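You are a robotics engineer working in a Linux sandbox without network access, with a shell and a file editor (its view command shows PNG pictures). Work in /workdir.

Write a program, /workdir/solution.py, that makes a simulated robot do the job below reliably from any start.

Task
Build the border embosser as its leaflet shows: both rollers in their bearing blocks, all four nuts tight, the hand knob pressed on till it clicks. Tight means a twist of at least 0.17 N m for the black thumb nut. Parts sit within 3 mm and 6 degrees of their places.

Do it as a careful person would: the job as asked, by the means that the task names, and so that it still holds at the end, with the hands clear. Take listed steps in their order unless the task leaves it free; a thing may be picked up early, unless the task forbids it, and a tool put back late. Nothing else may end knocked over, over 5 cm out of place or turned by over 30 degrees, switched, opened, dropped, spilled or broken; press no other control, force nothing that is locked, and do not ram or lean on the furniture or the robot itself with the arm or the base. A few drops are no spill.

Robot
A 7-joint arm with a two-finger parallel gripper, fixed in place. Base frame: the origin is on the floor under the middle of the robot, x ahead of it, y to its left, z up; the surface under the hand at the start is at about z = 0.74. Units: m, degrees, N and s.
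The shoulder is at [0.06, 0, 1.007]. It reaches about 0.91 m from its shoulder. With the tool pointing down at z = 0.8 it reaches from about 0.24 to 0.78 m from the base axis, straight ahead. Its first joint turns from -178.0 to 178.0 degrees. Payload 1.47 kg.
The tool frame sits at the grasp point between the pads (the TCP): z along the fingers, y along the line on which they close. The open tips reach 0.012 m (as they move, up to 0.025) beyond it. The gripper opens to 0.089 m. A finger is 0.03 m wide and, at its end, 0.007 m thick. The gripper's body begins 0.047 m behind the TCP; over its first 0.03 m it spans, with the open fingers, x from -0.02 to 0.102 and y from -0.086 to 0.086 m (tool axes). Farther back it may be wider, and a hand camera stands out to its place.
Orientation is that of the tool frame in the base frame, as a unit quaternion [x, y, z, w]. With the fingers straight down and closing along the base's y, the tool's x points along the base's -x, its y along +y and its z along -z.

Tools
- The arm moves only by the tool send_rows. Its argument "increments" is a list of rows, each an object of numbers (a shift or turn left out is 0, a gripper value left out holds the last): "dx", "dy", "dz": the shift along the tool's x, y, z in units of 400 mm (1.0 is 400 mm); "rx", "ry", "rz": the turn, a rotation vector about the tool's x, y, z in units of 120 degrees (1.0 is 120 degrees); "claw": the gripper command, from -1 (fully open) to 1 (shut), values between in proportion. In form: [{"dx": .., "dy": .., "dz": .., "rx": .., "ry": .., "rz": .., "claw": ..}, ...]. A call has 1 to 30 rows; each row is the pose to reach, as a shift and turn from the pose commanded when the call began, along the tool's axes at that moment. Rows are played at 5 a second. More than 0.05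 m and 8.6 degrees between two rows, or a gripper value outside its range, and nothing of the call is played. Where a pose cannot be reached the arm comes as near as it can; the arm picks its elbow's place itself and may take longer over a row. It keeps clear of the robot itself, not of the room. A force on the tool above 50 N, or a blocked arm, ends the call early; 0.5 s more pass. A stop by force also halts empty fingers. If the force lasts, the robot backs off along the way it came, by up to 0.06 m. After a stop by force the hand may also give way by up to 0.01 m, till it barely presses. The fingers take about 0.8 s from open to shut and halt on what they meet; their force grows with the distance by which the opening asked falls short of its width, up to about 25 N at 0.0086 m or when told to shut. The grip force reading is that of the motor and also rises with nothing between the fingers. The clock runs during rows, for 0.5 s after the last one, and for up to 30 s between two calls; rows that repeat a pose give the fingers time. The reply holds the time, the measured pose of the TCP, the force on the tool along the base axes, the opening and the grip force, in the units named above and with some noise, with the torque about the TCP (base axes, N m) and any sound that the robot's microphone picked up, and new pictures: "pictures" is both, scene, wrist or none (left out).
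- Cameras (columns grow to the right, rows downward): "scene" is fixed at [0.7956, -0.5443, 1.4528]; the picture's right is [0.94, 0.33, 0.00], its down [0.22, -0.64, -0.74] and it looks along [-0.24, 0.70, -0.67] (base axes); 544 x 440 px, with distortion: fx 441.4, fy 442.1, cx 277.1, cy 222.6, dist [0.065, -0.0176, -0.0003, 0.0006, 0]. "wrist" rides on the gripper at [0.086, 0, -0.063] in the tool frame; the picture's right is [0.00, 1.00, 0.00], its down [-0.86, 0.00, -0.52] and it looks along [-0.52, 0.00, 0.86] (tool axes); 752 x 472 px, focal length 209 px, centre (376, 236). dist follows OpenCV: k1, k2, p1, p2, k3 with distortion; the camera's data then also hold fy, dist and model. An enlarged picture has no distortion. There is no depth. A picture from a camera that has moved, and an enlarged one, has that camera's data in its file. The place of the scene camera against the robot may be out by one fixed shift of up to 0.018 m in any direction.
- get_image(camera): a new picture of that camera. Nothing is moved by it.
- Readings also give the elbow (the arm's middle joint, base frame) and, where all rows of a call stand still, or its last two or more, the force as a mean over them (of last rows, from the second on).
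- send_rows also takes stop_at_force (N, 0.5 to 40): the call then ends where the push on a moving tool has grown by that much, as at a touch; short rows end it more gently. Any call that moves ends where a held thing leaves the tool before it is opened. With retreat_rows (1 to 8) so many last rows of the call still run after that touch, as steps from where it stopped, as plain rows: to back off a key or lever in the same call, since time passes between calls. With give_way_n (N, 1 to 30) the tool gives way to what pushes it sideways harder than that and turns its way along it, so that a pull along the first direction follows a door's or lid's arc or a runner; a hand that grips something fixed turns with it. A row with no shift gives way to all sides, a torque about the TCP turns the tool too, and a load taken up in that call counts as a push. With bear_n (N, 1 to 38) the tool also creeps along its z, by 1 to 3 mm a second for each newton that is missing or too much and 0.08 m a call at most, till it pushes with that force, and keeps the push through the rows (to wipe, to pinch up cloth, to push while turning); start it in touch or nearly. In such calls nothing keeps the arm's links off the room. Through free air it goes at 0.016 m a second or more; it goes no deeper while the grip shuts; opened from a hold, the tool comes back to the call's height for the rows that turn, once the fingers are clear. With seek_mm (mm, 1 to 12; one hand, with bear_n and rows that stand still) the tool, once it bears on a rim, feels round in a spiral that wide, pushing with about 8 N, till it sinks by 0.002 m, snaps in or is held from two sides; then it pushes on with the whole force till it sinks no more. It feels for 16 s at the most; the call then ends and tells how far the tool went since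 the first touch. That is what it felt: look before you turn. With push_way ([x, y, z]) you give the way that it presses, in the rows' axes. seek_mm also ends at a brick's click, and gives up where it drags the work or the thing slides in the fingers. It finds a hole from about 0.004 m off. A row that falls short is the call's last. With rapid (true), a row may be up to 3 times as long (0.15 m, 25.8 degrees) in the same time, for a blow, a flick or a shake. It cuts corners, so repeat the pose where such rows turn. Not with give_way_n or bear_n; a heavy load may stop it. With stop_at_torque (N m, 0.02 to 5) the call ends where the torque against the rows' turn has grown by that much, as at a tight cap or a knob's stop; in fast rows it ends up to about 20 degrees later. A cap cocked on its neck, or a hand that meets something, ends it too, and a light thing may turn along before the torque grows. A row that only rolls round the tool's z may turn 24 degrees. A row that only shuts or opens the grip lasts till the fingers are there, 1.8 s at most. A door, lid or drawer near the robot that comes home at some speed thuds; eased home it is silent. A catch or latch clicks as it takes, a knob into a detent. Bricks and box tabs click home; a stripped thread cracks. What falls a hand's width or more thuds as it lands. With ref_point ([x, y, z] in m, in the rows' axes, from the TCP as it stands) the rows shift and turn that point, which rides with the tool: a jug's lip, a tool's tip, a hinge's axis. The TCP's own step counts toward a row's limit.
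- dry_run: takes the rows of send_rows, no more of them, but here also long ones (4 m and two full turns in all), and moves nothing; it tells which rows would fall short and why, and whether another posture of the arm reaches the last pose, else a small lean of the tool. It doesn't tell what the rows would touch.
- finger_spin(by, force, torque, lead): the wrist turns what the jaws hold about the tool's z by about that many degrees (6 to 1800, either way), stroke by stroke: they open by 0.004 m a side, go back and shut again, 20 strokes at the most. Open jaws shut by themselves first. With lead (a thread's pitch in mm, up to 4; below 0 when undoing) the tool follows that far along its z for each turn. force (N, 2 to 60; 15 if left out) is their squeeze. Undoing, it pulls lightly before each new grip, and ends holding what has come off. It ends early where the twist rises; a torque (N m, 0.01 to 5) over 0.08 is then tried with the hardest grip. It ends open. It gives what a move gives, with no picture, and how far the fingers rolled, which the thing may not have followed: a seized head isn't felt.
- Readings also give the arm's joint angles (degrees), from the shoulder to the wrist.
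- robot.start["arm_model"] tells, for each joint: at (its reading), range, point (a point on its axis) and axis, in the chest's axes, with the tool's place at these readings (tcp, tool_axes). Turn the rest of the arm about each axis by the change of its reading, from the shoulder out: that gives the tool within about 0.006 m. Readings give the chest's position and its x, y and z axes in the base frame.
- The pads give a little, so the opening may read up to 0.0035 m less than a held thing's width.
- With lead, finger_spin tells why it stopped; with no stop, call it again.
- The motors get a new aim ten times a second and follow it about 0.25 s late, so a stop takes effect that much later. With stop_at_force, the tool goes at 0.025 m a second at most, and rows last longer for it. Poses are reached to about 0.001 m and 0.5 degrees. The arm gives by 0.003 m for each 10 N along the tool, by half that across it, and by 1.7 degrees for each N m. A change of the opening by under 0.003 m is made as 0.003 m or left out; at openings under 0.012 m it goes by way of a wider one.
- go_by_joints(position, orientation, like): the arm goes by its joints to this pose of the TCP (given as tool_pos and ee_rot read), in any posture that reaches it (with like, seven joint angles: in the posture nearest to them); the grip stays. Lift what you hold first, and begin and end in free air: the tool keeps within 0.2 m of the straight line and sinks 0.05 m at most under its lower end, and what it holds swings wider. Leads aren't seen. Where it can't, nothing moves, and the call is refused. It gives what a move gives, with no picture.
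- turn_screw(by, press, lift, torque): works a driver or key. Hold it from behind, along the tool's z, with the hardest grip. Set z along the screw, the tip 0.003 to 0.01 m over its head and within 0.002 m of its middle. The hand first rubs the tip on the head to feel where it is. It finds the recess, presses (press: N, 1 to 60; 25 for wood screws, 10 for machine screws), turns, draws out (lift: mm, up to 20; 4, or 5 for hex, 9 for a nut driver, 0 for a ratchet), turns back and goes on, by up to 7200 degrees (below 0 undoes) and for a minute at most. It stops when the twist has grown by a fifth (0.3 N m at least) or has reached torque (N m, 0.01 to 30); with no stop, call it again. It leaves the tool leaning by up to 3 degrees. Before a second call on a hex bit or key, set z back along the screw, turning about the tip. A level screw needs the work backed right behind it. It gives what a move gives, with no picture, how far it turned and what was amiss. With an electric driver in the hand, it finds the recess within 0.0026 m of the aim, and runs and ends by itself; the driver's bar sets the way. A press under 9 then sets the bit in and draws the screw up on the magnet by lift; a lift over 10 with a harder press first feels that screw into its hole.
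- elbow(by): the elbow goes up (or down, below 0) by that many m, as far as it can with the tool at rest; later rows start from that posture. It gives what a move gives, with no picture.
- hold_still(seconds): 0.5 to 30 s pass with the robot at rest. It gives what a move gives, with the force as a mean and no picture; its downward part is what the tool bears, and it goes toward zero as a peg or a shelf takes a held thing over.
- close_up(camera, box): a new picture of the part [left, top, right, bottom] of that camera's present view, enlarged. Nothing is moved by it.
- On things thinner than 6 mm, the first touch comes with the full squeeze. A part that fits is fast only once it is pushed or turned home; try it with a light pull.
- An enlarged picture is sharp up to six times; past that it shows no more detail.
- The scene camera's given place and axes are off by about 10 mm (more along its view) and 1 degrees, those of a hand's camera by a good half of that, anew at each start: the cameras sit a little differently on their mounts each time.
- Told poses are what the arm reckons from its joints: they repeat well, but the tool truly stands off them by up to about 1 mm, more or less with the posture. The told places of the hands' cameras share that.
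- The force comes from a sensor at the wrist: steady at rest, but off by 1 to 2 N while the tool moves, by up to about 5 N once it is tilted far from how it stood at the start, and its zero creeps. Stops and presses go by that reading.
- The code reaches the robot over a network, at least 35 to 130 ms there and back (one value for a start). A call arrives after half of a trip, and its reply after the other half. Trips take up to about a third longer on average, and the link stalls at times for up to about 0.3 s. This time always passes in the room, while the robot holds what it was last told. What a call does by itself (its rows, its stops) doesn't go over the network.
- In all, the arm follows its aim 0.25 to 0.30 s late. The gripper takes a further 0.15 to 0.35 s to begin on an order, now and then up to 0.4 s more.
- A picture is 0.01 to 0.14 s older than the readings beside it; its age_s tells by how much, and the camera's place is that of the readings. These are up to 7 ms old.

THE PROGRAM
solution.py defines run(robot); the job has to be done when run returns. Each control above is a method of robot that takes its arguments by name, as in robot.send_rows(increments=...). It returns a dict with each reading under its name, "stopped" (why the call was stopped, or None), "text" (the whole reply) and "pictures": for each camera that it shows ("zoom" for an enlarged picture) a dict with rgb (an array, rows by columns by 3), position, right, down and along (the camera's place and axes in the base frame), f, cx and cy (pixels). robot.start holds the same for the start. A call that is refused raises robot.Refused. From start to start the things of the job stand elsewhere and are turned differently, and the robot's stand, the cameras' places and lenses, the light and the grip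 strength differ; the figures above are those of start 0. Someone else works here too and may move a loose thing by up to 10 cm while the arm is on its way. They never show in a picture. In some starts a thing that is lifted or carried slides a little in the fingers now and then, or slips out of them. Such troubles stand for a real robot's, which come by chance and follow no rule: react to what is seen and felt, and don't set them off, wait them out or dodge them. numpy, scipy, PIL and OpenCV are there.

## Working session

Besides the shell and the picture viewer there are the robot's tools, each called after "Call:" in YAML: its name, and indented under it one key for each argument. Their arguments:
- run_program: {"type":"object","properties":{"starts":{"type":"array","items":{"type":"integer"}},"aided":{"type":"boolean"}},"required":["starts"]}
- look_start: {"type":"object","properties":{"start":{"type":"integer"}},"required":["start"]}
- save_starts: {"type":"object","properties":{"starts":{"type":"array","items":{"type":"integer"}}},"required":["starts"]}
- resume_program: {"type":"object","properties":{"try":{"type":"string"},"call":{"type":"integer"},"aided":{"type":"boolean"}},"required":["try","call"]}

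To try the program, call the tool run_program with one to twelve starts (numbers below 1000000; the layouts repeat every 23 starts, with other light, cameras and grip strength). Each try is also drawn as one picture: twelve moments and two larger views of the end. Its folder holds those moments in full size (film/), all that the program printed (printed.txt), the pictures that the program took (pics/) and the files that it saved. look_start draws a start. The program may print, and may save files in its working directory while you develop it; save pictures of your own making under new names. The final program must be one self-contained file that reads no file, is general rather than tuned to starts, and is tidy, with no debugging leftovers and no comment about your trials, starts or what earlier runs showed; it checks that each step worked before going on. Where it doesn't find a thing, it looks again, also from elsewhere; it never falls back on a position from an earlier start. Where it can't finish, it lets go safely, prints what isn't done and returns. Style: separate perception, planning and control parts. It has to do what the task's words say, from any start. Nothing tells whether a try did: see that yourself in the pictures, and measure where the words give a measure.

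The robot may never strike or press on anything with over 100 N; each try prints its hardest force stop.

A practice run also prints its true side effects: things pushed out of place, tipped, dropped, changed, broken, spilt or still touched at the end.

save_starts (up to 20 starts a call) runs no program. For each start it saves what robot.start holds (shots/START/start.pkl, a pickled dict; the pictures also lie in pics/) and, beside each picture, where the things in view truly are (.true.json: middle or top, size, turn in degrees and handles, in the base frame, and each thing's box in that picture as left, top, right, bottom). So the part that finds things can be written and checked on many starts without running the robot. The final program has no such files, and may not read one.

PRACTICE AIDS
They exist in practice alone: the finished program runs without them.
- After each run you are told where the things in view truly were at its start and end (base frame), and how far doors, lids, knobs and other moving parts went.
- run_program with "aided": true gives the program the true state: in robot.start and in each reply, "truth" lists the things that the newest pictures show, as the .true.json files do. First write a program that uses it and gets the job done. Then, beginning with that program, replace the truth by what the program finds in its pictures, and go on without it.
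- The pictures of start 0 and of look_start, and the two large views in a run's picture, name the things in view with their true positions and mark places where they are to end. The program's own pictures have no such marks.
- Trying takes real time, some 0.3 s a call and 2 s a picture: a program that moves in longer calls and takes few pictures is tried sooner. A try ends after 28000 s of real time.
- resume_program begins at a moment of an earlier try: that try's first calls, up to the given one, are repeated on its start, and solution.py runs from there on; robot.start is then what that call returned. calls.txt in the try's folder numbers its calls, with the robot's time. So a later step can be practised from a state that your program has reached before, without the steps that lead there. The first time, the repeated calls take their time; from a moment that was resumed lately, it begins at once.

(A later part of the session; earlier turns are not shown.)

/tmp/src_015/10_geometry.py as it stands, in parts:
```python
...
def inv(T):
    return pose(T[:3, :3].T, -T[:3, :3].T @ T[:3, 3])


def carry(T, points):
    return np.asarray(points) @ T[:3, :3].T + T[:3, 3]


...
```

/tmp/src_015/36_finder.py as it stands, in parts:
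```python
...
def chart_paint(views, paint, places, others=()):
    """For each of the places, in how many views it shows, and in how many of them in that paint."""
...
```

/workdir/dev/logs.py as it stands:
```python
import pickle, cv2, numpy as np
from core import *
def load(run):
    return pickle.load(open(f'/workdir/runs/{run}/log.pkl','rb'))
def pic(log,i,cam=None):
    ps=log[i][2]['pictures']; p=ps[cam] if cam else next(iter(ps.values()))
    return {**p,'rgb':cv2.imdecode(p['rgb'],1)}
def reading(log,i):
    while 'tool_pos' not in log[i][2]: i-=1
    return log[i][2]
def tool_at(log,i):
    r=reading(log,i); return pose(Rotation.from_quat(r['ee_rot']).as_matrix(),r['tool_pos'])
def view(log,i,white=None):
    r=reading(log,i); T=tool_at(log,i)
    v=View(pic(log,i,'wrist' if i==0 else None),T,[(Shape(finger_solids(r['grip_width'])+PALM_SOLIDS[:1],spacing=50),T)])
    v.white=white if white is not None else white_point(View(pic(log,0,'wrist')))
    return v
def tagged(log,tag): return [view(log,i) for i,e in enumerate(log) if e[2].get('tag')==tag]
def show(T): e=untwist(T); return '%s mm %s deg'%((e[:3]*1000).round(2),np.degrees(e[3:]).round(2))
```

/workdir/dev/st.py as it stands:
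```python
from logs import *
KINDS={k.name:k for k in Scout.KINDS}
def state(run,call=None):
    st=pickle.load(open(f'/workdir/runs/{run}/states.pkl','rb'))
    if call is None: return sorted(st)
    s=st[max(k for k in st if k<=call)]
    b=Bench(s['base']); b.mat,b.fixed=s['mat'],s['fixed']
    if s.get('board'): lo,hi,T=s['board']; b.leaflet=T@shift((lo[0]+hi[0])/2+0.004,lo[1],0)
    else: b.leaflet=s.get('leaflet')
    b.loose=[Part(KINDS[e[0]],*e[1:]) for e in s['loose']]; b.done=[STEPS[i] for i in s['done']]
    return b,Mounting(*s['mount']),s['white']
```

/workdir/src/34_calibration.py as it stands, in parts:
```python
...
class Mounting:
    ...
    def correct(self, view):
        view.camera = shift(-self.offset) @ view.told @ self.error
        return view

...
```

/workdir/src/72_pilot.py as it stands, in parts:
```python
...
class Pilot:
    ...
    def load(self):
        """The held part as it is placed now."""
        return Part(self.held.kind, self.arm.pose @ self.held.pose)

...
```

```bash
cd /workdir; show(){ awk -v a=$2 '$1+0>=a' runs/025_start$1/trace.txt | cut -c1-230 | grep -v "      base\|spin" | head -$3; }; echo == 12; show 12 486 60; echo == 7; show 7 534 40
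```

```text
== 12
 488   1169    held w 24.4 [ 0.  -0.6  0.5]
 492   1177 !! travel Setback the thumb nut slipped out of the fingers
 492   1177 STEP 16 thumb nut rss 598
 496   1180    seat None
 500   1186    stock: turned thumb nut 0.62 -> 0.66 1
 500   1186    stock: turned thumb nut 0.55 -> 0.54 2
 508   1202    !! strays [(0.39, [-38.0, -31.0, 52.0], 114), (0.4, [-41.0, -36.0, 61.0], 67), (0.39, [35.0, -36.0, 57.0], 107)]
 508   1202    stock [('thumb', 0.75, [103.0, 108.0, -9.0], 90), ('thumb', 0.66, [218.0, -251.0, -6.0], 90), ('thumb', 0.3, [81.0, -32.0, 9.0], 107), ('thumb', 0.0, [-135.0, -26.0, -12.0], 49), ('thumb', 0.0, [143.0, 12.0, -3.0], 
 508   1202    take [ 218. -251.   -6.] cost 57 lean 60/30 roll -42/-70 [-15.   0.  22.]
 510   1224    look_again ('0.83', '[-0.4 -0.3  0.4] [1.7 0.  0. ]')
 514   1230    held w 23.2 [0.4 0.3 0.1]
 515   1233    go_round (unwind) [ 104.6  -36.9 -126.1  134.4   97.2   26.2 -162.4]
 517   1239 !! unwind Refused it found no way there; nothing moved
 517   1239 STEP 16 thumb nut rss 660
 517   1239    lay_down [ 169. -196.   -9.]
 518   1241    go_round (unwind) [ 104.3   16.3 -120.4  112.8   14.3   76.1  -12.9]
 520   1243 !! unwind Refused it found no way there; nothing moved
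 520   1243 STEP 16 thumb nut rss 660
 520   1243    lay_down [ 169. -196.   -9.]
 521   1244    go_round (unwind) [ 118.6   11.5 -132.7  113.     8.7   75.1   -8.3]
 523   1246 !! unwind Refused it found no way there; nothing moved
 523   1246 STEP 16 thumb nut rss 660
 523   1246    lay_down [ 169. -196.   -9.]
 524   1247    go_round (unwind) [ 117.6   11.3 -132.9  112.9    8.5   75.    -8.4]
 526   1248 !! unwind Refused it found no way there; nothing moved
 526   1248    lay_down [ 169. -196.   -9.]
 527   1250    go_round (unwind) [ 116.5   11.  -133.1  112.8    8.2   75.    -8.5]
 529   1251 !! unwind Refused it found no way there; nothing moved
 529   1251    lay_down [ 169. -196.   -9.]
 530   1252    go_round (unwind) [ 115.2   10.8 -133.5  112.7    8.    75.    -8.5]
 532   1254 !! unwind Refused it found no way there; nothing moved
 532   1254    lay_down [ 169. -196.   -9.]
 533   1255    go_round (unwind) [ 113.8   10.8 -133.9  112.7    7.9   75.    -8.6]
 535   1257 !! unwind Refused it found no way there; nothing moved
 535   1257    lay_down [ 169. -196.   -9.]
 536   1258    go_round (unwind) [ 112.1   10.6 -134.5  112.7    8.    74.8   -8.5]
 538   1260 !! unwind Refused it found no way there; nothing moved
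 538   1260    lay_down [ 169. -196.   -9.]
 539   1261    go_round (unwind) [ 113.6    9.8 -137.8  112.7    6.9   74.6   -8.2]
 541   1263 !! unwind Refused it found no way there; nothing moved
 541   1263    lay_down [ 169. -196.   -9.]
 542   1264    go_round (unwind) [ 111.6    9.5 -138.4  112.5    6.6   74.6   -8.2]
 544   1266 !! unwind Refused it found no way there; nothing moved
 547   1279       stop: None | heard thud, thud F [-0.07 -0.71  0.95] w 0.0324
== 7
 535   1274    held w 24.8 [-0.2 -0.5  0.3]
 539   1283 !! travel Setback the thumb nut slipped out of the fingers
 539   1283 STEP 16 thumb nut rss 590
 543   1286    seat None
 555   1307    !! strays [(0.8, [0.0, 36.0, 7.0], 180), (0.37, [40.0, -31.0, 48.0], 107)]
 555   1307    stock [('thumb', 0.58, [231.0, 166.0, -9.0], 64), ('thumb', 0.18, [95.0, -41.0, -16.0], 18), ('thumb', 0.16, [-71.0, 42.0, -4.0], 49), ('thumb', 0.12, [-79.0, 43.0, 12.0], 90), ('thumb', 0.0, [85.0, 72.0, -11.0], 90
 555   1307    !! nudge thumb nut
 555   1307    !! nudge plan None
 555   1307 !! carry_out Setback the thumb nut could not be taken as it lay
 555   1307 STEP 16 thumb nut rss 655
 559   1340    seat None
 571   1360    !! strays [(0.84, [0.0, 35.0, 7.0], 180), (0.38, [39.0, -33.0, 55.0], 121)]
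 571   1360    stock [('thumb', 0.51, [77.0, 15.0, 3.0], 90), ('thumb', 0.0, [157.0, -5.0, -1.0], 90), ('thumb', 0.0, [-127.0, -38.0, -11.0], 49), ('thumb', 0.0, [-117.0, -17.0, -5.0], 90), ('thumb', 0.0, [-151.0, -30.0, -13.0], 1
 571   1360    !! nudge thumb nut
 571   1360    !! nudge plan None
 571   1360 !! carry_out Setback the thumb nut could not be taken as it lay
 571   1360 STEP 16 thumb nut rss 655
 575   1393    seat None
 589   1414    !! strays [(0.83, [0.0, 36.0, 7.0], 180), (0.46, [3.0, 37.0, 12.0], 29), (0.44, [-44.0, -32.0, 54.0], 90), (0.42, [39.0, -32.0, 51.0], 111)]
 589   1414    stock [('thumb', 0.13, [-82.0, 39.0, 2.0], 90), ('thumb', 0.0, [-117.0, -14.0, -6.0], 90), ('thumb', 0.0, [-130.0, -30.0, -7.0], 49), ('thumb', 0.0, [140.0, 18.0, -10.0], 71), ('thumb', 0.0, [164.0, 11.0, -8.0], 90)
 589   1414    !! nudge thumb nut
 589   1414    !! nudge plan None
 589   1414 !! carry_out Setback the thumb nut could not be taken as it lay
 589   1414 STEP 16 thumb nut rss 655
 593   1448    seat None
 609   1471    !! strays [(0.82, [1.0, 36.0, 8.0], 180), (0.39, [38.0, -33.0, 52.0], 90)]
 609   1471    stock [('thumb', 0.0, [160.0, -6.0, -9.0], 104), ('thumb', 0.0, [-130.0, -39.0, -13.0], 58), ('thumb', 0.0, [-116.0, -12.0, -1.0], 79), ('thumb', 0.0, [143.0, 20.0, -6.0], 49), ('thumb', 0.0, [-150.0, -32.0, -14.0],
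 609   1471    !! nudge thumb nut
 609   1471    !! nudge plan None
 609   1471 !! carry_out Setback the thumb nut could not be taken as it lay
 609   1471 STEP 16 thumb nut rss 672
 613   1504    seat None
 627   1527    stock: turned thumb nut 0.52 -> 0.31 4
 627   1527    !! strays [(0.83, [0.0, 35.0, 8.0], 180), (0.37, [38.0, -32.0, 54.0], 90)]
 627   1527    stock [('thumb', 0.39, [109.0, 108.0, -2.0], 117), ('thumb', 0.37, [148.0, 106.0, -5.0], 106), ('thumb', 0.0, [-129.0, -38.0, -11.0], 59), ('thumb', 0.0, [-118.0, -18.0, -10.0], 100), ('thumb', 0.0, [142.0, 25.0, -1
 627   1527    !! nudge thumb nut
 627   1527    !! nudge plan None
 627   1527 !! carry_out Setback the thumb nut could not be taken as it lay
```

```bash
cd /workdir; show(){ awk -v a=$2 '$1+0>=a' runs/025_start$1/trace.txt | cut -c1-200 | grep -v "      base\|spin" | head -$3; }; echo == 9; show 9 456 75
```

```text
== 9
 457   1074    held w 24.8 [0.4 0.2 0.7]
 461   1083 !! travel Setback the thumb nut slipped out of the fingers
 461   1083 STEP 16 thumb nut rss 612
 465   1086    seat None
 477   1106    !! strays [(0.43, [39.0, -33.0, 53.0], 59), (0.36, [-24.0, -36.0, 57.0], 26), (0.38, [-37.0, -34.0, 54.0], 116)]
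 477   1106    stock [('thumb', 0.59, [78.0, -29.0, 6.0], 90), ('thumb', 0.43, [-47.0, 59.0, -7.0], 101), ('thumb', 0.32, [-224.0, 216.0, -8.0], 56), ('thumb', 0.13, [-221.0, 196.0, 2.0], 58), ('thumb
 477   1106    take [ 78. -29.   6.] cost 81 lean 20/70 roll 69/-21 [17.  0. 29.]
 479   1126    look_again None
 479   1126 !! take Setback the thumb nut is not where it was
 479   1126 STEP 16 thumb nut rss 634
 483   1133    seat None
 495   1152    !! strays [(0.42, [-34.0, -35.0, 47.0], 139), (0.39, [39.0, -39.0, 51.0], 108), (0.38, [-25.0, -36.0, 57.0], 16)]
 495   1152    stock [('thumb', 0.17, [139.0, 128.0, -8.0], 49), ('thumb', 0.17, [94.0, 128.0, -8.0], 49), ('thumb', 0.16, [113.0, 128.0, -9.0], 49), ('thumb', 0.02, [78.0, 54.0, -6.0], 49), ('thumb',
 507   1184    stock: turned thumb nut 0.52 -> 0.46 4
 507   1184    !! strays [(0.46, [21.0, -23.0, 59.0], 123), (0.41, [39.0, -33.0, 53.0], 58), (0.35, [-25.0, -36.0, 57.0], 23)]
 507   1184    stock [('thumb', 0.45, [80.0, -27.0, -10.0], 76), ('thumb', 0.34, [-50.0, 75.0, 2.0], 73), ('thumb', 0.05, [-31.0, 44.0, 2.0], 90), ('thumb', 0.01, [176.0, 69.0, -7.0], 105), ('thumb', 
 511   1200    stock [('thumb', 0.79, [441.0, -141.0, -11.0], 0), ('thumb', 0.13, [126.0, 124.0, -3.0], 49), ('thumb', 0.0, [12.0, 49.0, -9.0], 49), ('thumb', 0.0, [-88.0, -26.0, -7.0], 90)]
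 515   1210    stock [('thumb', 0.47, [153.0, -287.0, -24.0], 104), ('thumb', 0.45, [-147.0, -289.0, -2.0], 90), ('thumb', 0.41, [-36.0, -79.0, -10.0], 124), ('thumb', 0.38, [-63.0, -79.0, -10.0], 122
 519   1220    stock [('thumb', 0.26, [220.0, 258.0, -4.0], 49), ('thumb', 0.18, [225.0, 243.0, -9.0], 49), ('thumb', 0.17, [286.0, 206.0, 4.0], 90), ('thumb', 0.12, [226.0, 225.0, -3.0], 90), ('thumb
 523   1231    stock [('thumb', 0.82, [441.0, -141.0, -11.0], 0), ('thumb', 0.52, [99.0, -285.0, -9.0], 49), ('thumb', 0.37, [84.0, -36.0, -6.0], 71), ('thumb', 0.35, [-21.0, -93.0, -0.0], 58), ('thum
 523   1231    take [ 441. -141.  -11.] cost 22 lean 10/10 roll 0/-21 [ 3.  0. 31.]
 525   1239    look_again ('0.85', '[-0.9  0.2  0.7] [ 0.  0. -0.]')
 529   1246    held w 23.2 [0.3 0.6 0.6]
 532   1250    in hand [-0.7  0.2 -0.3] [0.2 0.5 0. ] [-0.5  0.1 -0.3] 0.86
 538   1258    inserted [0.  0.1 6.9] [ 0.3 -0.2  0.1] [0.6 0.6 1. ] [ 36.7  31.5   1.8  89.    3.1  50.7 -23.8]
 543   1262    seat ('0.76', '[-0.  -0.1  5.8] [ 0.1 -0.2  0. ]')
 558   1460       stop: the twist at the wrist rose to the torque asked for | heard None F [0.35 0.38 1.36] w 0.0376
 561   1461    seat ('0.85', '[-0.4 -0.2 -0.2] [-0.   0.2 -0. ]')
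 561   1461 STEP 17 thumb nut rss 645
 561   1461    take [  99. -285.   -7.] cost 31 lean 39/10 roll 23/-33 [ 3.  0. 31.]
 563   1466    look_again None
 563   1466 !! take Setback the thumb nut is not where it was
 563   1466 STEP 17 thumb nut rss 645
 568   1472    stock [('thumb', 0.47, [-70.0, -89.0, -5.0], 57), ('thumb', 0.45, [-53.0, -92.0, 1.0], 49), ('thumb', 0.32, [69.0, -87.0, -7.0], 49), ('thumb', 0.24, [-27.0, -89.0, -5.0], 56)]
 572   1478    stock [('thumb', 0.41, [-145.0, -288.0, -9.0], 90), ('thumb', 0.4, [-62.0, -84.0, -12.0], 61), ('thumb', 0.21, [73.0, -82.0, -14.0], 58), ('thumb', 0.11, [-307.0, -178.0, 4.0], 49)]
 576   1486    stock: turned thumb nut 0.51 -> 0.41 1
 576   1486    stock [('thumb', 0.41, [94.0, -281.0, 6.0], 117), ('thumb', 0.35, [85.0, -41.0, -5.0], 49), ('thumb', 0.31, [81.0, -22.0, -7.0], 38), ('thumb', 0.26, [124.0, -284.0, 3.0], 90)]
 588   1509    !! strays [(0.33, [-48.0, -78.0, 10.0], 106), (0.44, [-41.0, -39.0, 51.0], 72), (0.4, [-26.0, -36.0, 61.0], 30), (0.38, [34.0, -36.0, 58.0], 102)]
 588   1509    stock [('thumb', 0.44, [77.0, -25.0, 6.0], 90), ('thumb', 0.5, [-44.0, 70.0, 6.0], 105), ('thumb', 0.18, [-53.0, 67.0, -7.0], 180), ('thumb', 0.01, [52.0, 105.0, 4.0], 90), ('thumb', 0.
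 592   1529    stock [('thumb', 0.13, [142.0, 124.0, -4.0], 49), ('thumb', 0.09, [88.0, 125.0, -5.0], 49), ('thumb', 0.0, [12.0, 47.0, -9.0], 49), ('thumb', 0.0, [-9.0, 54.0, -12.0], 180)]
 596   1537    stock [('thumb', 0.59, [-146.0, -283.0, -4.0], 103), ('thumb', 0.57, [-55.0, -285.0, -16.0], 101), ('thumb', 0.55, [-167.0, -284.0, -9.0], 102), ('thumb', 0.17, [-378.0, -226.0, -13.0],
 596   1537    take [-146. -283.   -4.] cost 56 lean 33/70 roll 1/-18 [19.  0. 18.]
 598   1544    look_again None
 598   1544 !! take Setback the thumb nut is not where it was
 598   1544 STEP 17 thumb nut rss 660
 602   1550    stock: turned thumb nut 0.60 -> 0.53 2
 602   1550    stock [('thumb', 0.53, [-91.0, -290.0, -9.0], 80), ('thumb', 0.51, [-71.0, -286.0, -22.0], 90), ('thumb', 0.44, [26.0, -284.0, -10.0], 90), ('thumb', 0.42, [-23.0, -283.0, -3.0], 90), (
 602   1550    take [ -91. -290.   -9.] cost 55 lean 10/70 roll -10/101 [-16.   0.  26.]
 604   1560    look_again None
 604   1560 !! take Setback the thumb nut is not where it was
 604   1560 STEP 17 thumb nut rss 660
 609   1566    stock [('thumb', 0.47, [98.0, -284.0, -6.0], 90), ('thumb', 0.52, [72.0, -284.0, -4.0], 90), ('thumb', 0.18, [213.0, -284.0, -5.0], 90)]
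 609   1566    take [  72. -284.   -4.] cost 23 lean 10/31 roll -31/-31 [-17.   0.  14.]
 611   1575    look_again None
 611   1575 !! take Setback the thumb nut is not where it was
 611   1575 STEP 17 thumb nut rss 660
 615   1580    stock [('thumb', 0.28, [59.0, -87.0, -6.0], 59), ('thumb', 0.23, [66.0, -282.0, 9.0], 90), ('thumb', 0.21, [16.0, -282.0, 9.0], 90)]
 619   1586    stock [('thumb', 0.47, [-149.0, -292.0, -6.0], 90), ('thumb', 0.39, [-64.0, -85.0, -11.0], 61), ('thumb', 0.04, [80.0, -14.0, 4.0], 90), ('thumb', 0.0, [-87.0, 29.0, -6.0], 90)]
 624   1595    stock [('thumb', 0.45, [94.0, -287.0, -14.0], 66), ('thumb', 0.36, [285.0, -286.0, -9.0], 90), ('thumb', 0.33, [126.0, -290.0, 6.0], 90), ('thumb', 0.26, [65.0, -88.0, -6.0], 56)]
 636   1617    !! strays [(0.52, [48.0, 44.0, 16.0], 107), (0.33, [-37.0, -40.0, 56.0], 106), (0.44, [-16.0, -28.0, 57.0], 125), (0.37, [34.0, -36.0, 57.0], 72)]
 636   1617    stock [('thumb', 0.54, [-43.0, 73.0, -0.0], 101), ('thumb', 0.43, [76.0, -21.0, 3.0], 90), ('thumb', 0.05, [-185.0, 131.0, -25.0], 59), ('thumb', 0.0, [-118.0, -4.0, -13.0], 49), ('thum
 636   1617    !! nudge thumb nut
 636   1617    !! nudge plan (True, array([-78.,  45.,   0.]), 0)
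 644   1668 !! carry_out Setback the thumb nut could not be taken as it lay
 644   1668 STEP 17 thumb nut rss 660
 657   1687    !! strays [(0.4, [39.0, -30.0, 54.0], 111), (0.38, [-39.0, -38.0, 58.0], 49), (0.55, [48.0, 49.0, 32.0], 106)]
 657   1687    stock [('thumb', 0.25, [210.0, 258.0, -6.0], 90), ('thumb', 0.22, [229.0, 195.0, -17.0], 68), ('thumb', 0.08, [-89.0, 13.0, 6.0], 90), ('thumb', 0.0, [-121.0, 17.0, -11.0], 90), ('thumb
 657   1687    !! nudge thumb nut
 657   1687    !! nudge plan None
 657   1687 !! carry_out Setback the thumb nut could not be taken as it lay
```

```bash
cd /workdir; show(){ awk -v a=$2 '$1+0>=a' runs/025_start$1/trace.txt | cut -c1-170 | grep  "!!\|take\|look_again\|STEP\|stock \[" | head -$3; }; echo == 10; show 10 660 45; echo == 8; show 8 372 22; grep -h "unwind" runs/0{14,15,17,18,22,23,25}*/trace.txt | grep -v Refused | cut -c1-120 | head -20
```

```text
== 10
 667   1690    !! strays [(0.54, [-78.0, -1.0, 16.0], 90)]
 667   1690    stock [('thumb', 0.2, [90.0, 144.0, -5.0], 49), ('thumb', 0.02, [106.0, -6.0, 9.0], 90), ('thumb', 0.0, [100.0, -25.0, -9.0], 49), ('thumb', 0.0, [89.0, -4
 679   1719    !! strays [(0.51, [-79.0, -8.0, 19.0], 90), (0.48, [-39.0, -40.0, 59.0], 67), (0.41, [-79.0, -11.0, 42.0], 109)]
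 679   1719    stock [('thumb', 0.22, [101.0, 140.0, -2.0], 49), ('thumb', 0.21, [80.0, 140.0, -1.0], 49), ('thumb', 0.02, [-156.0, 80.0, -4.0], 90), ('thumb', 0.01, [145
 683   1737    stock [('thumb', 0.15, [-54.0, 146.0, -15.0], 49), ('thumb', 0.14, [-182.0, 145.0, -16.0], 56), ('thumb', 0.13, [12.0, 69.0, 1.0], 153), ('thumb', 0.06, [-
 688   1747    stock [('thumb', 0.78, [105.0, 27.0, -1.0], 90), ('thumb', 0.14, [263.0, 245.0, -4.0], 90), ('thumb', 0.13, [179.0, 255.0, -12.0], 90), ('thumb', 0.12, [24
 688   1747    take [105.  27.  -1.] cost 93 lean 33/71 roll -59/64 [24.  0.  7.]
 690   1780    look_again ('0.80', '[ 0.6 -0.1  0.5] [-0.5  0.  -0. ]')
 699   1800    take [-180.  -16.   -4.] cost 28 lean 1/50 roll 62/-11 [-13.   0.  22.]
 702   1806    look_again None
 702   1806 !! take Setback the thumb nut is not where it was
 702   1806 STEP 17 thumb nut rss 664
 706   1812    stock [('thumb', 0.69, [-185.0, -23.0, -6.0], 0), ('thumb', 0.0, [92.0, -23.0, -9.0], 49)]
 706   1812    take [-185.  -23.   -6.] cost 1 lean 0/0 roll 4/-25 [ 0.  0. 28.]
 708   1817    look_again ('0.86', '[0.  0.4 0.5] [0. 0. 0.]')
 716   1832 !! travel Setback the thumb nut slipped out of the fingers
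 716   1832 STEP 17 thumb nut rss 664
 732   1854    !! strays [(0.8, [7.0, -29.0, 47.0], 0), (0.53, [-77.0, -4.0, 14.0], 90), (0.34, [37.0, -34.0, 43.0], 71)]
 732   1854    stock [('thumb', 0.72, [78.0, -23.0, -12.0], 90), ('thumb', 0.18, [85.0, 141.0, -3.0], 49), ('thumb', 0.01, [-142.0, 85.0, -14.0], 9), ('thumb', 0.0, [-135
 732   1854    !! nudge thumb nut
 732   1854    !! nudge plan (True, array([-5.,  9.,  0.]), 0)
 739   1897 !! carry_out Setback the thumb nut could not be taken as it lay
 739   1897 STEP 17 thumb nut rss 665
 755   1918    !! strays [(0.82, [-1.0, -28.0, 47.0], 0), (0.44, [-40.0, -37.0, 57.0], 63), (0.44, [-76.0, -6.0, 13.0], 90)]
 755   1918    stock [('thumb', 0.17, [101.0, 149.0, -14.0], 49), ('thumb', 0.16, [59.0, 144.0, -8.0], 49), ('thumb', 0.0, [-161.0, 114.0, -9.0], 49), ('thumb', 0.0, [-17
 755   1918    take [ -1. -28.  47.] cost 51 lean 10/10 roll -9/-10 [11.  0. 30.]
 757   1942    look_again ('0.53', '[-1.2 -0.1 -3.9] [-3.8 -9.3 -0. ]')
 757   1942 !! take Setback no good hold on the thumb nut
== 8
 375    643 !! travel Setback the spacer slipped out of the fingers
 375    643 STEP 12 spacer rss 566
 391    663    !! strays []
 391    663    stock [('space', 0.86, [104.0, 33.0, -7.0], 90), ('space', 0.0, [-149.0, -5.0, -9.0], 90), ('space', 0.0, [-87.0, -19.0, -13.0], 0)]
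 391    663    !! nudge spacer
 391    663    !! nudge plan (True, array([-10., -17.,   0.]), 0)
 398    696 !! carry_out Setback the spacer could not be taken as it lay
 398    696 STEP 12 spacer rss 584
 414    719    !! strays []
 414    719    stock [('space', 0.76, [105.0, 21.0, -7.0], 90), ('space', 0.0, [-95.0, -45.0, -12.0], 13), ('space', 0.0, [-181.0, -32.0, -11.0], 16)]
 414    719    !! nudge spacer
 414    719    !! nudge plan (True, array([-5., -9.,  0.]), 0)
 421    753 !! carry_out Setback the spacer could not be taken as it lay
 421    753 STEP 12 spacer rss 614
 438    776    !! strays []
 438    776    stock [('space', 0.78, [103.0, 8.0, -7.0], 90), ('space', 0.0, [-97.0, 35.0, -12.0], 90)]
 438    776    take [103.   8.  -7.] cost 48 lean 10/10 roll 74/-11 [-22.   0.  15.]
 440    810    look_again ('0.93', '[ 0.6 -0.4 -0.1] [ 0.5  0.  -0. ]')
 449    830    take [ -75. -158.   -6.] cost 75 lean 30/60 roll -11/35 [-25.   0.  12.]
 451    837    look_again ('0.90', '[ 0.3 -0.2 -0.5] [ 0.1 -0.  -0. ]')
 471    865 STEP 13 bridge rss 614
 471    865    take [-280. -197.   -1.] cost 14 lean 11/0 roll -88/84 [ 0.  0. 28.]
 381    818    go_round (unwind) [  93.5   89.  -111.1   90.1   89.   111.1  175.5]
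  16     22    go_round (unwind) [ 108.   -16.2 -113.3  104.9    6.3   53.4  -56.7]
 232    407    go_round (unwind) [ 47.9  30.9   2.3 100.1  -3.4  47.9  -0.7]
 264    453    go_round (unwind) [45.4 31.4  5.  99.  -4.4 49.3 -0.4]
 586   1523    go_round (unwind) [ 71.3 -99.7  -3.1 159.3 -16.1 113.6  40.2]
 515   1233    go_round (unwind) [ 104.6  -36.9 -126.1  134.4   97.2   26.2 -162.4]
 518   1241    go_round (unwind) [ 104.3   16.3 -120.4  112.8   14.3   76.1  -12.9]
 521   1244    go_round (unwind) [ 118.6   11.5 -132.7  113.     8.7   75.1   -8.3]
 524   1247    go_round (unwind) [ 117.6   11.3 -132.9  112.9    8.5   75.    -8.4]
 527   1250    go_round (unwind) [ 116.5   11.  -133.1  112.8    8.2   75.    -8.5]
 530   1252    go_round (unwind) [ 115.2   10.8 -133.5  112.7    8.    75.    -8.5]
 533   1255    go_round (unwind) [ 113.8   10.8 -133.9  112.7    7.9   75.    -8.6]
 536   1258    go_round (unwind) [ 112.1   10.6 -134.5  112.7    8.    74.8   -8.5]
 539   1261    go_round (unwind) [ 113.6    9.8 -137.8  112.7    6.9   74.6   -8.2]
 542   1264    go_round (unwind) [ 111.6    9.5 -138.4  112.5    6.6   74.6   -8.2]
```

```bash
cd /workdir; grep -h "survey" runs/0{17,22,25}*/trace.txt | sed 's/.*\[(/[(/' ; grep -h "look_again (" runs/0{17,22}*/trace.txt | sed "s/.*look_again ('//; s/'.*//" | sort -n | head -12 | tr '\n' ' '; cd dev; python3 - <<'E'
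from st import *
for r in ['025_start%d'%i for i in (7,9,10,12)]+['022_start%d'%i for i in (23,25,26)]:
    c=state(r); b,m,w=state(r,c[0]); log=load(r)
    vs=[m.correct(view(log,i,w)) for i in range(1,c[0]) if log[i][2].get('pictures')][:7]
    ys=np.arange(-0.34,-0.2,0.002); out=[]
    for x in (-0.3,0,0.3):
        P=carry(b.base,np.c_[np.full(len(ys),x),ys,np.full(len(ys),-0.02)]); s,p=chart_paint(vs,'table',P)
        k=np.flatnonzero((2*p>s)&(s>0)); out.append((ys[k[[0,-1]]]*1000).round().tolist() if len(k) else None)
    print(r,(carry(inv(b.base),np.c_[b.mat,np.zeros(4)])[:,1].min()*1000).round(),out)
E
```

```text
[('space', 0.75), ('space', 0.75), ('gold ', 0.73)] 19
[('space', 0.73), ('space', 0.71), ('space', 0.63)] 19
[('gold ', 0.73), ('space', 0.72), ('space', 0.7)] 19
[('space', 0.7), ('space', 0.69), ('black', 0.53)] 19
[('space', 0.68), ('space', 0.68), ('space', 0.63)] 19
[('gold ', 0.63), ('rubbe', 0.58), ('space', 0.58)] 19
[('space', 0.69), ('space', 0.69), ('space', 0.68)] 19
[('space', 0.66), ('space', 0.61), ('thumb', 0.6)] 19
[('space', 0.71), ('gold ', 0.71), ('space', 0.7)] 19
[('thumb', 0.63), ('gold ', 0.63), ('rubbe', 0.6)] 19
[('thumb', 0.7), ('space', 0.7), ('space', 0.63)] 19
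[('space', 0.76), ('gold ', 0.75), ('space', 0.75)] 19
[('gold ', 0.72), ('space', 0.72), ('space', 0.7)] 19
[('space', 0.71), ('space', 0.68), ('space', 0.66)] 19
[('space', 0.72), ('feed ', 0.7), ('thumb', 0.69)] 19
[('blue ', 0.72), ('space', 0.69), ('space', 0.69)] 19
[('space', 0.67), ('space', 0.67), ('white', 0.56)] 19
[('gold ', 0.72), ('space', 0.71), ('space', 0.66)] 19
[('space', 0.74), ('space', 0.74), ('space', 0.67)] 19
[('gold ', 0.7), ('space', 0.68), ('space', 0.67)] 19
[('space', 0.77), ('space', 0.76), ('gold ', 0.73)] 19
[('space', 0.73), ('space', 0.7), ('space', 0.65)] 19
[('space', 0.72), ('space', 0.66), ('thumb', 0.61)] 19
[('space', 0.69), ('space', 0.69), ('space', 0.68)] 19
[('space', 0.74), ('gold ', 0.74), ('space', 0.7)] 19
[('space', 0.68), ('space', 0.66), ('space', 0.6)] 19
0.60 0.67 0.69 0.70 0.70 0.70 0.70 0.71 0.71 0.72 0.72 0.72 025_start7 -257.0 [[-278.0, -202.0], [-278.0, -236.0], [-276.0, -240.0]]
025_start9 -245.0 [[-278.0, -234.0], [-278.0, -236.0], [-278.0, -238.0]]
025_start10 -238.0 [[-290.0, -236.0], [-276.0, -236.0], [-276.0, -240.0]]
025_start12 -250.0 [[-278.0, -236.0], [-278.0, -202.0], [-274.0, -240.0]]
022_start23 -242.0 [[-290.0, -234.0], [-278.0, -238.0], [-276.0, -238.0]]
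022_start25 -262.0 [[-276.0, -236.0], [-276.0, -238.0], [-276.0, -240.0]]
022_start26 -250.0 [[-324.0, -210.0], [-278.0, -236.0], [-276.0, -240.0]]
```

```bash
cd /workdir && ls src dev && wc -l src/*.py && cat src/72_pilot.py && cat src/70_arm.py
```

```text
dev:
ba0.py
ba_sift.py
basic.py
brief.sh
build.py
chk1.py
core.py
drop.py
ed.py
exp_hold.py
exp_torque.py
g1.py
hand.py
handview.py
knob.py
lint.py
load.py
logs.py
meas5.pkl
measure.py
measure2.py
mkresume.py
mont.py
pics.py
pv.py
rec.py
slips.py
st.py
stray.py
surv.py
t1.py
t2.py
t3.py
t4.py
t5.py
t6.py
t7.py
t8.py
t9.py
trace.py
x1.py
x2.py
x3.py
x4.py
x_common.py

src:
00_head.py
10_geometry.py
20_parts.py
30_edges.py
32_search.py
34_calibration.py
36_finder.py
38_strays.py
40_bench.py
50_kinematics.py
55_planning.py
57_grasping.py
58_nudging.py
70_arm.py
72_pilot.py
74_scout.py
76_fitter.py
90_job.py
    15 src/00_head.py
   258 src/10_geometry.py
   241 src/20_parts.py
   156 src/30_edges.py
   153 src/32_search.py
    81 src/34_calibration.py
   123 src/36_finder.py
    81 src/38_strays.py
   115 src/40_bench.py
   111 src/50_kinematics.py
    84 src/55_planning.py
   145 src/57_grasping.py
    65 src/58_nudging.py
   103 src/70_arm.py
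    86 src/72_pilot.py
   195 src/74_scout.py
   200 src/76_fitter.py
   137 src/90_job.py
  2349 total
# ======================================================================================
# Control, part 2: moving about the bench
# ======================================================================================
class Setback(Exception):
    """Something went wrong that another try may put right. near is where to look for a part that went astray."""

    def __init__(self, message, near=None):
        super().__init__(message)
        self.near = near


class GiveUp(Exception):
    """The job cannot be finished."""


@dataclass
class Held:
    """A part in the fingers, with its pose in the tool frame."""
    grasp: Grasp
    pose: np.ndarray

    @property
    def kind(self):
        return self.grasp.kind


class Pilot:
    """Takes the hand, with what it holds, from place to place without touching anything."""
    CLEAR_HEIGHT = TABLE_ABOUT + 0.3

    def __init__(self, robot):
        self.arm = Arm(robot)
        self.eyes, self.kinematics = Eyes(self.arm), Kinematics(robot.start)
        self.bench, self.held = None, None

    @property
    def load(self):
        """The held part as it is placed now."""
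        return Part(self.held.kind, self.arm.pose @ self.held.pose)

    def check_grip(self):
        if self.held and self.arm.stopped:
            self.arm.set_fingers(0)
        if self.held and self.arm.opening < self.held.grasp.width - 4.5 * MM:
            lost, self.held = self.load, None
            raise Setback(f'the {lost.kind.name} slipped out of the fingers', lost.middle)

    def travel(self, target, opening=None):
        for attempt in range(4):
            body = hand_body(max(self.arm.opening, opening or 0))
            if self.held:
                corners = carry(self.held.pose, self.held.kind.shape.corners)
                body = np.concatenate([body, [[corners.min(0), corners.max(0)]]])
            if abs(self.arm.joints[2]) > 35:
                self.arm.raise_elbow()
            if abs(self.arm.joints[2]) > 75 or attempt == 2:
                self.unwind()
            route = plan_route(self.kinematics, self.bench.obstacles(), body, self.arm.aim, target)
            unhindered, blocked = self.arm.play(route, opening), self.arm.blocked
            self.check_grip()
            if blocked:
                self.rise()
                raise Setback('the hand met something on its way')
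            if unhindered and np.all(np.less(gap(self.arm.pose, target), (4 * MM, 2))):
                return
        raise Setback('the arm did not get to where it was sent')

    def rise(self):
        self.arm.glide(shift(0, 0, max(0.0, self.CLEAR_HEIGHT - self.arm.pose[2, 3])) @ self.arm.pose, 0.025)

    def unwind(self):
        """Brings an arm that has wound itself up back into its plain posture, high over the near side of the table."""
        self.rise()
        bearing = self.kinematics.bearing(self.arm.pose)
        plain = tool_pose(carry(turn(Z, bearing), (0.5, 0, self.CLEAR_HEIGHT)), bearing + 180)
        self.arm.play(self.kinematics.crossing(self.arm.aim, plain, 0.04, 7.5))
        self.check_grip()
        self.arm.go_by_joints(plain, self.kinematics.solve(plain))
        self.check_grip()

    def go_to_see(self, eye, facing=None):
        """Brings the camera to about that place, looking down. False if it cannot get near."""
        target = plan_vantage(self.kinematics, self.bench.obstacles(), self.eyes.mounting.told, eye, facing)
        if target is not None:
            self.travel(target, FULL_OPENING)
        return target is not None
# ======================================================================================
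# Control, part 1: the arm and its camera
# ======================================================================================
class Arm:
    """Moves the tool through poses in the base frame and keeps the latest readings."""
    ROW_KEYS, ROW_TURN, MOST_ROWS = ('dx', 'dy', 'dz', 'rx', 'ry', 'rz'), 8.0, 30
    DEAD_BAND = np.r_[[0.5 * MM] * 3, [np.radians(0.3)] * 3]

    def __init__(self, robot):
        self.robot, self.heard = robot, ''
        self.read(robot.start)

    def read(self, reply, aim=None):
        """Takes in a reply. Rows count from the commanded pose, so that is kept, and drawn towards the readings."""
        self.reply, self.stopped = reply, reply.get('stopped')
        self.pose = pose(Rotation.from_quat(reply['ee_rot']).as_matrix(), reply['tool_pos'])
        self.force = np.array(reply.get('mean force', reply['ft_force']))
        self.opening, self.joints = reply['grip_width'], np.array(reply['joint angles'])
        self.heard += str(reply.get('heard', ''))
        if aim is None or self.stopped:
            self.aim = self.pose
        else:
            miss = untwist(inv(aim) @ self.pose)
            self.aim = aim @ twist(np.sign(miss) * np.maximum(0.3 * np.abs(miss), np.abs(miss) - self.DEAD_BAND))

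    @property
    def blocked(self):
        """Whether the last move has run into something."""
        return np.linalg.norm(self.force) > 7 or any(word in str(self.stopped) for word in ('its limit', 'blocked'))

    def play(self, path, opening=None, **options):
        """Plays the poses as rows, in as many calls as it takes. False if a call was stopped."""
        claw = {} if opening is None else {'claw': float(np.clip(1 - 2 * opening / FULL_OPENING, -1, 1))}
        origin, units = self.aim, np.r_[[0.4] * 3, [np.radians(120)] * 3]
        for first in range(0, len(path), self.MOST_ROWS):
            chunk = path[first:first + self.MOST_ROWS]
            rows = [dict(zip(self.ROW_KEYS, (untwist(inv(origin) @ T) / units).tolist()), **claw) for T in chunk]
            origin = chunk[-1]
            self.read(self.robot.send_rows(increments=rows, **options), origin)
            if self.stopped:
                return False
        return True

    def glide(self, target, step=0.015, opening=None, **options):
        return self.play(straight(self.aim, target, step, self.ROW_TURN) + [target], opening, **options)

    def settle(self, target, within=0.45 * MM):
        """Goes to a target close by as exactly as the arm can."""
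        for _ in range(3):
            self.glide(target)
            distance, angle = gap(self.pose, target)
            if distance < within and angle < 0.4:
                return

    def probe(self, target, force, step=3 * MM):
        """Goes gently towards the target. False if it met something on the way."""
        return self.glide(target, step, stop_at_force=force)

    def set_fingers(self, opening):
        self.play([self.aim] * 3, opening)

    def raise_elbow(self):
        self.read(self.robot.elbow(by=0.3), self.aim)

    def spin(self, degrees, torque, lead):
        """Turns what stands between the fingers. Returns the twist at which that was stopped, or 0."""
        self.read(self.robot.finger_spin(by=degrees, force=15, torque=torque, lead=lead))
        told = re.search(r'at about ([\d.]+) N m', str(self.stopped))
        return torque if 'rose to the torque' in str(self.stopped) else float(told[1]) if told else 0.0

    def go_by_joints(self, target, joints):
        quaternion = Rotation.from_matrix(target[:3, :3]).as_quat()
        self.read(self.robot.go_by_joints(position=target[:3, 3].tolist(), orientation=quaternion.tolist(),
                                          like=joints.tolist()))


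class Eyes:
    """The wrist camera, with what is known of how it sits on the hand."""

    def __init__(self, arm):
        self.arm = arm
        self.lens = View(arm.robot.start['pictures']['wrist'])
        self.mounting = Mounting(inv(arm.pose) @ self.lens.told)
        self.white = white_point(self.lens)

    def _view(self, reply):
        hand = Shape(finger_solids(self.arm.opening) + PALM_SOLIDS[:1], spacing=50)
        view = View(next(iter(reply['pictures'].values())), self.arm.pose, [(hand, self.arm.pose)])
        view.white = self.white
        return self.mounting.correct(view)

    def wide(self):
        return self._view(self.arm.robot.get_image(camera='wrist'))

    def close(self, points, margin=8):
        """An enlarged picture that holds the points."""
        self.lens.camera = self.mounting.camera_at(self.arm.pose)
        pixels, size = self.lens.project(points), self.lens.size
        middle, half = (pixels.min(0) + pixels.max(0)) / 2, np.ptp(pixels, axis=0) / 2 + margin
        half = size / 2 * np.clip((2 * half / size).max(), 1 / 6, 1)
        middle = np.clip(middle, half, size - half)
        box = np.round(np.r_[middle - half, middle + half]).astype(int)
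        return self._view(self.arm.robot.close_up(camera='wrist', box=box.tolist()))
```

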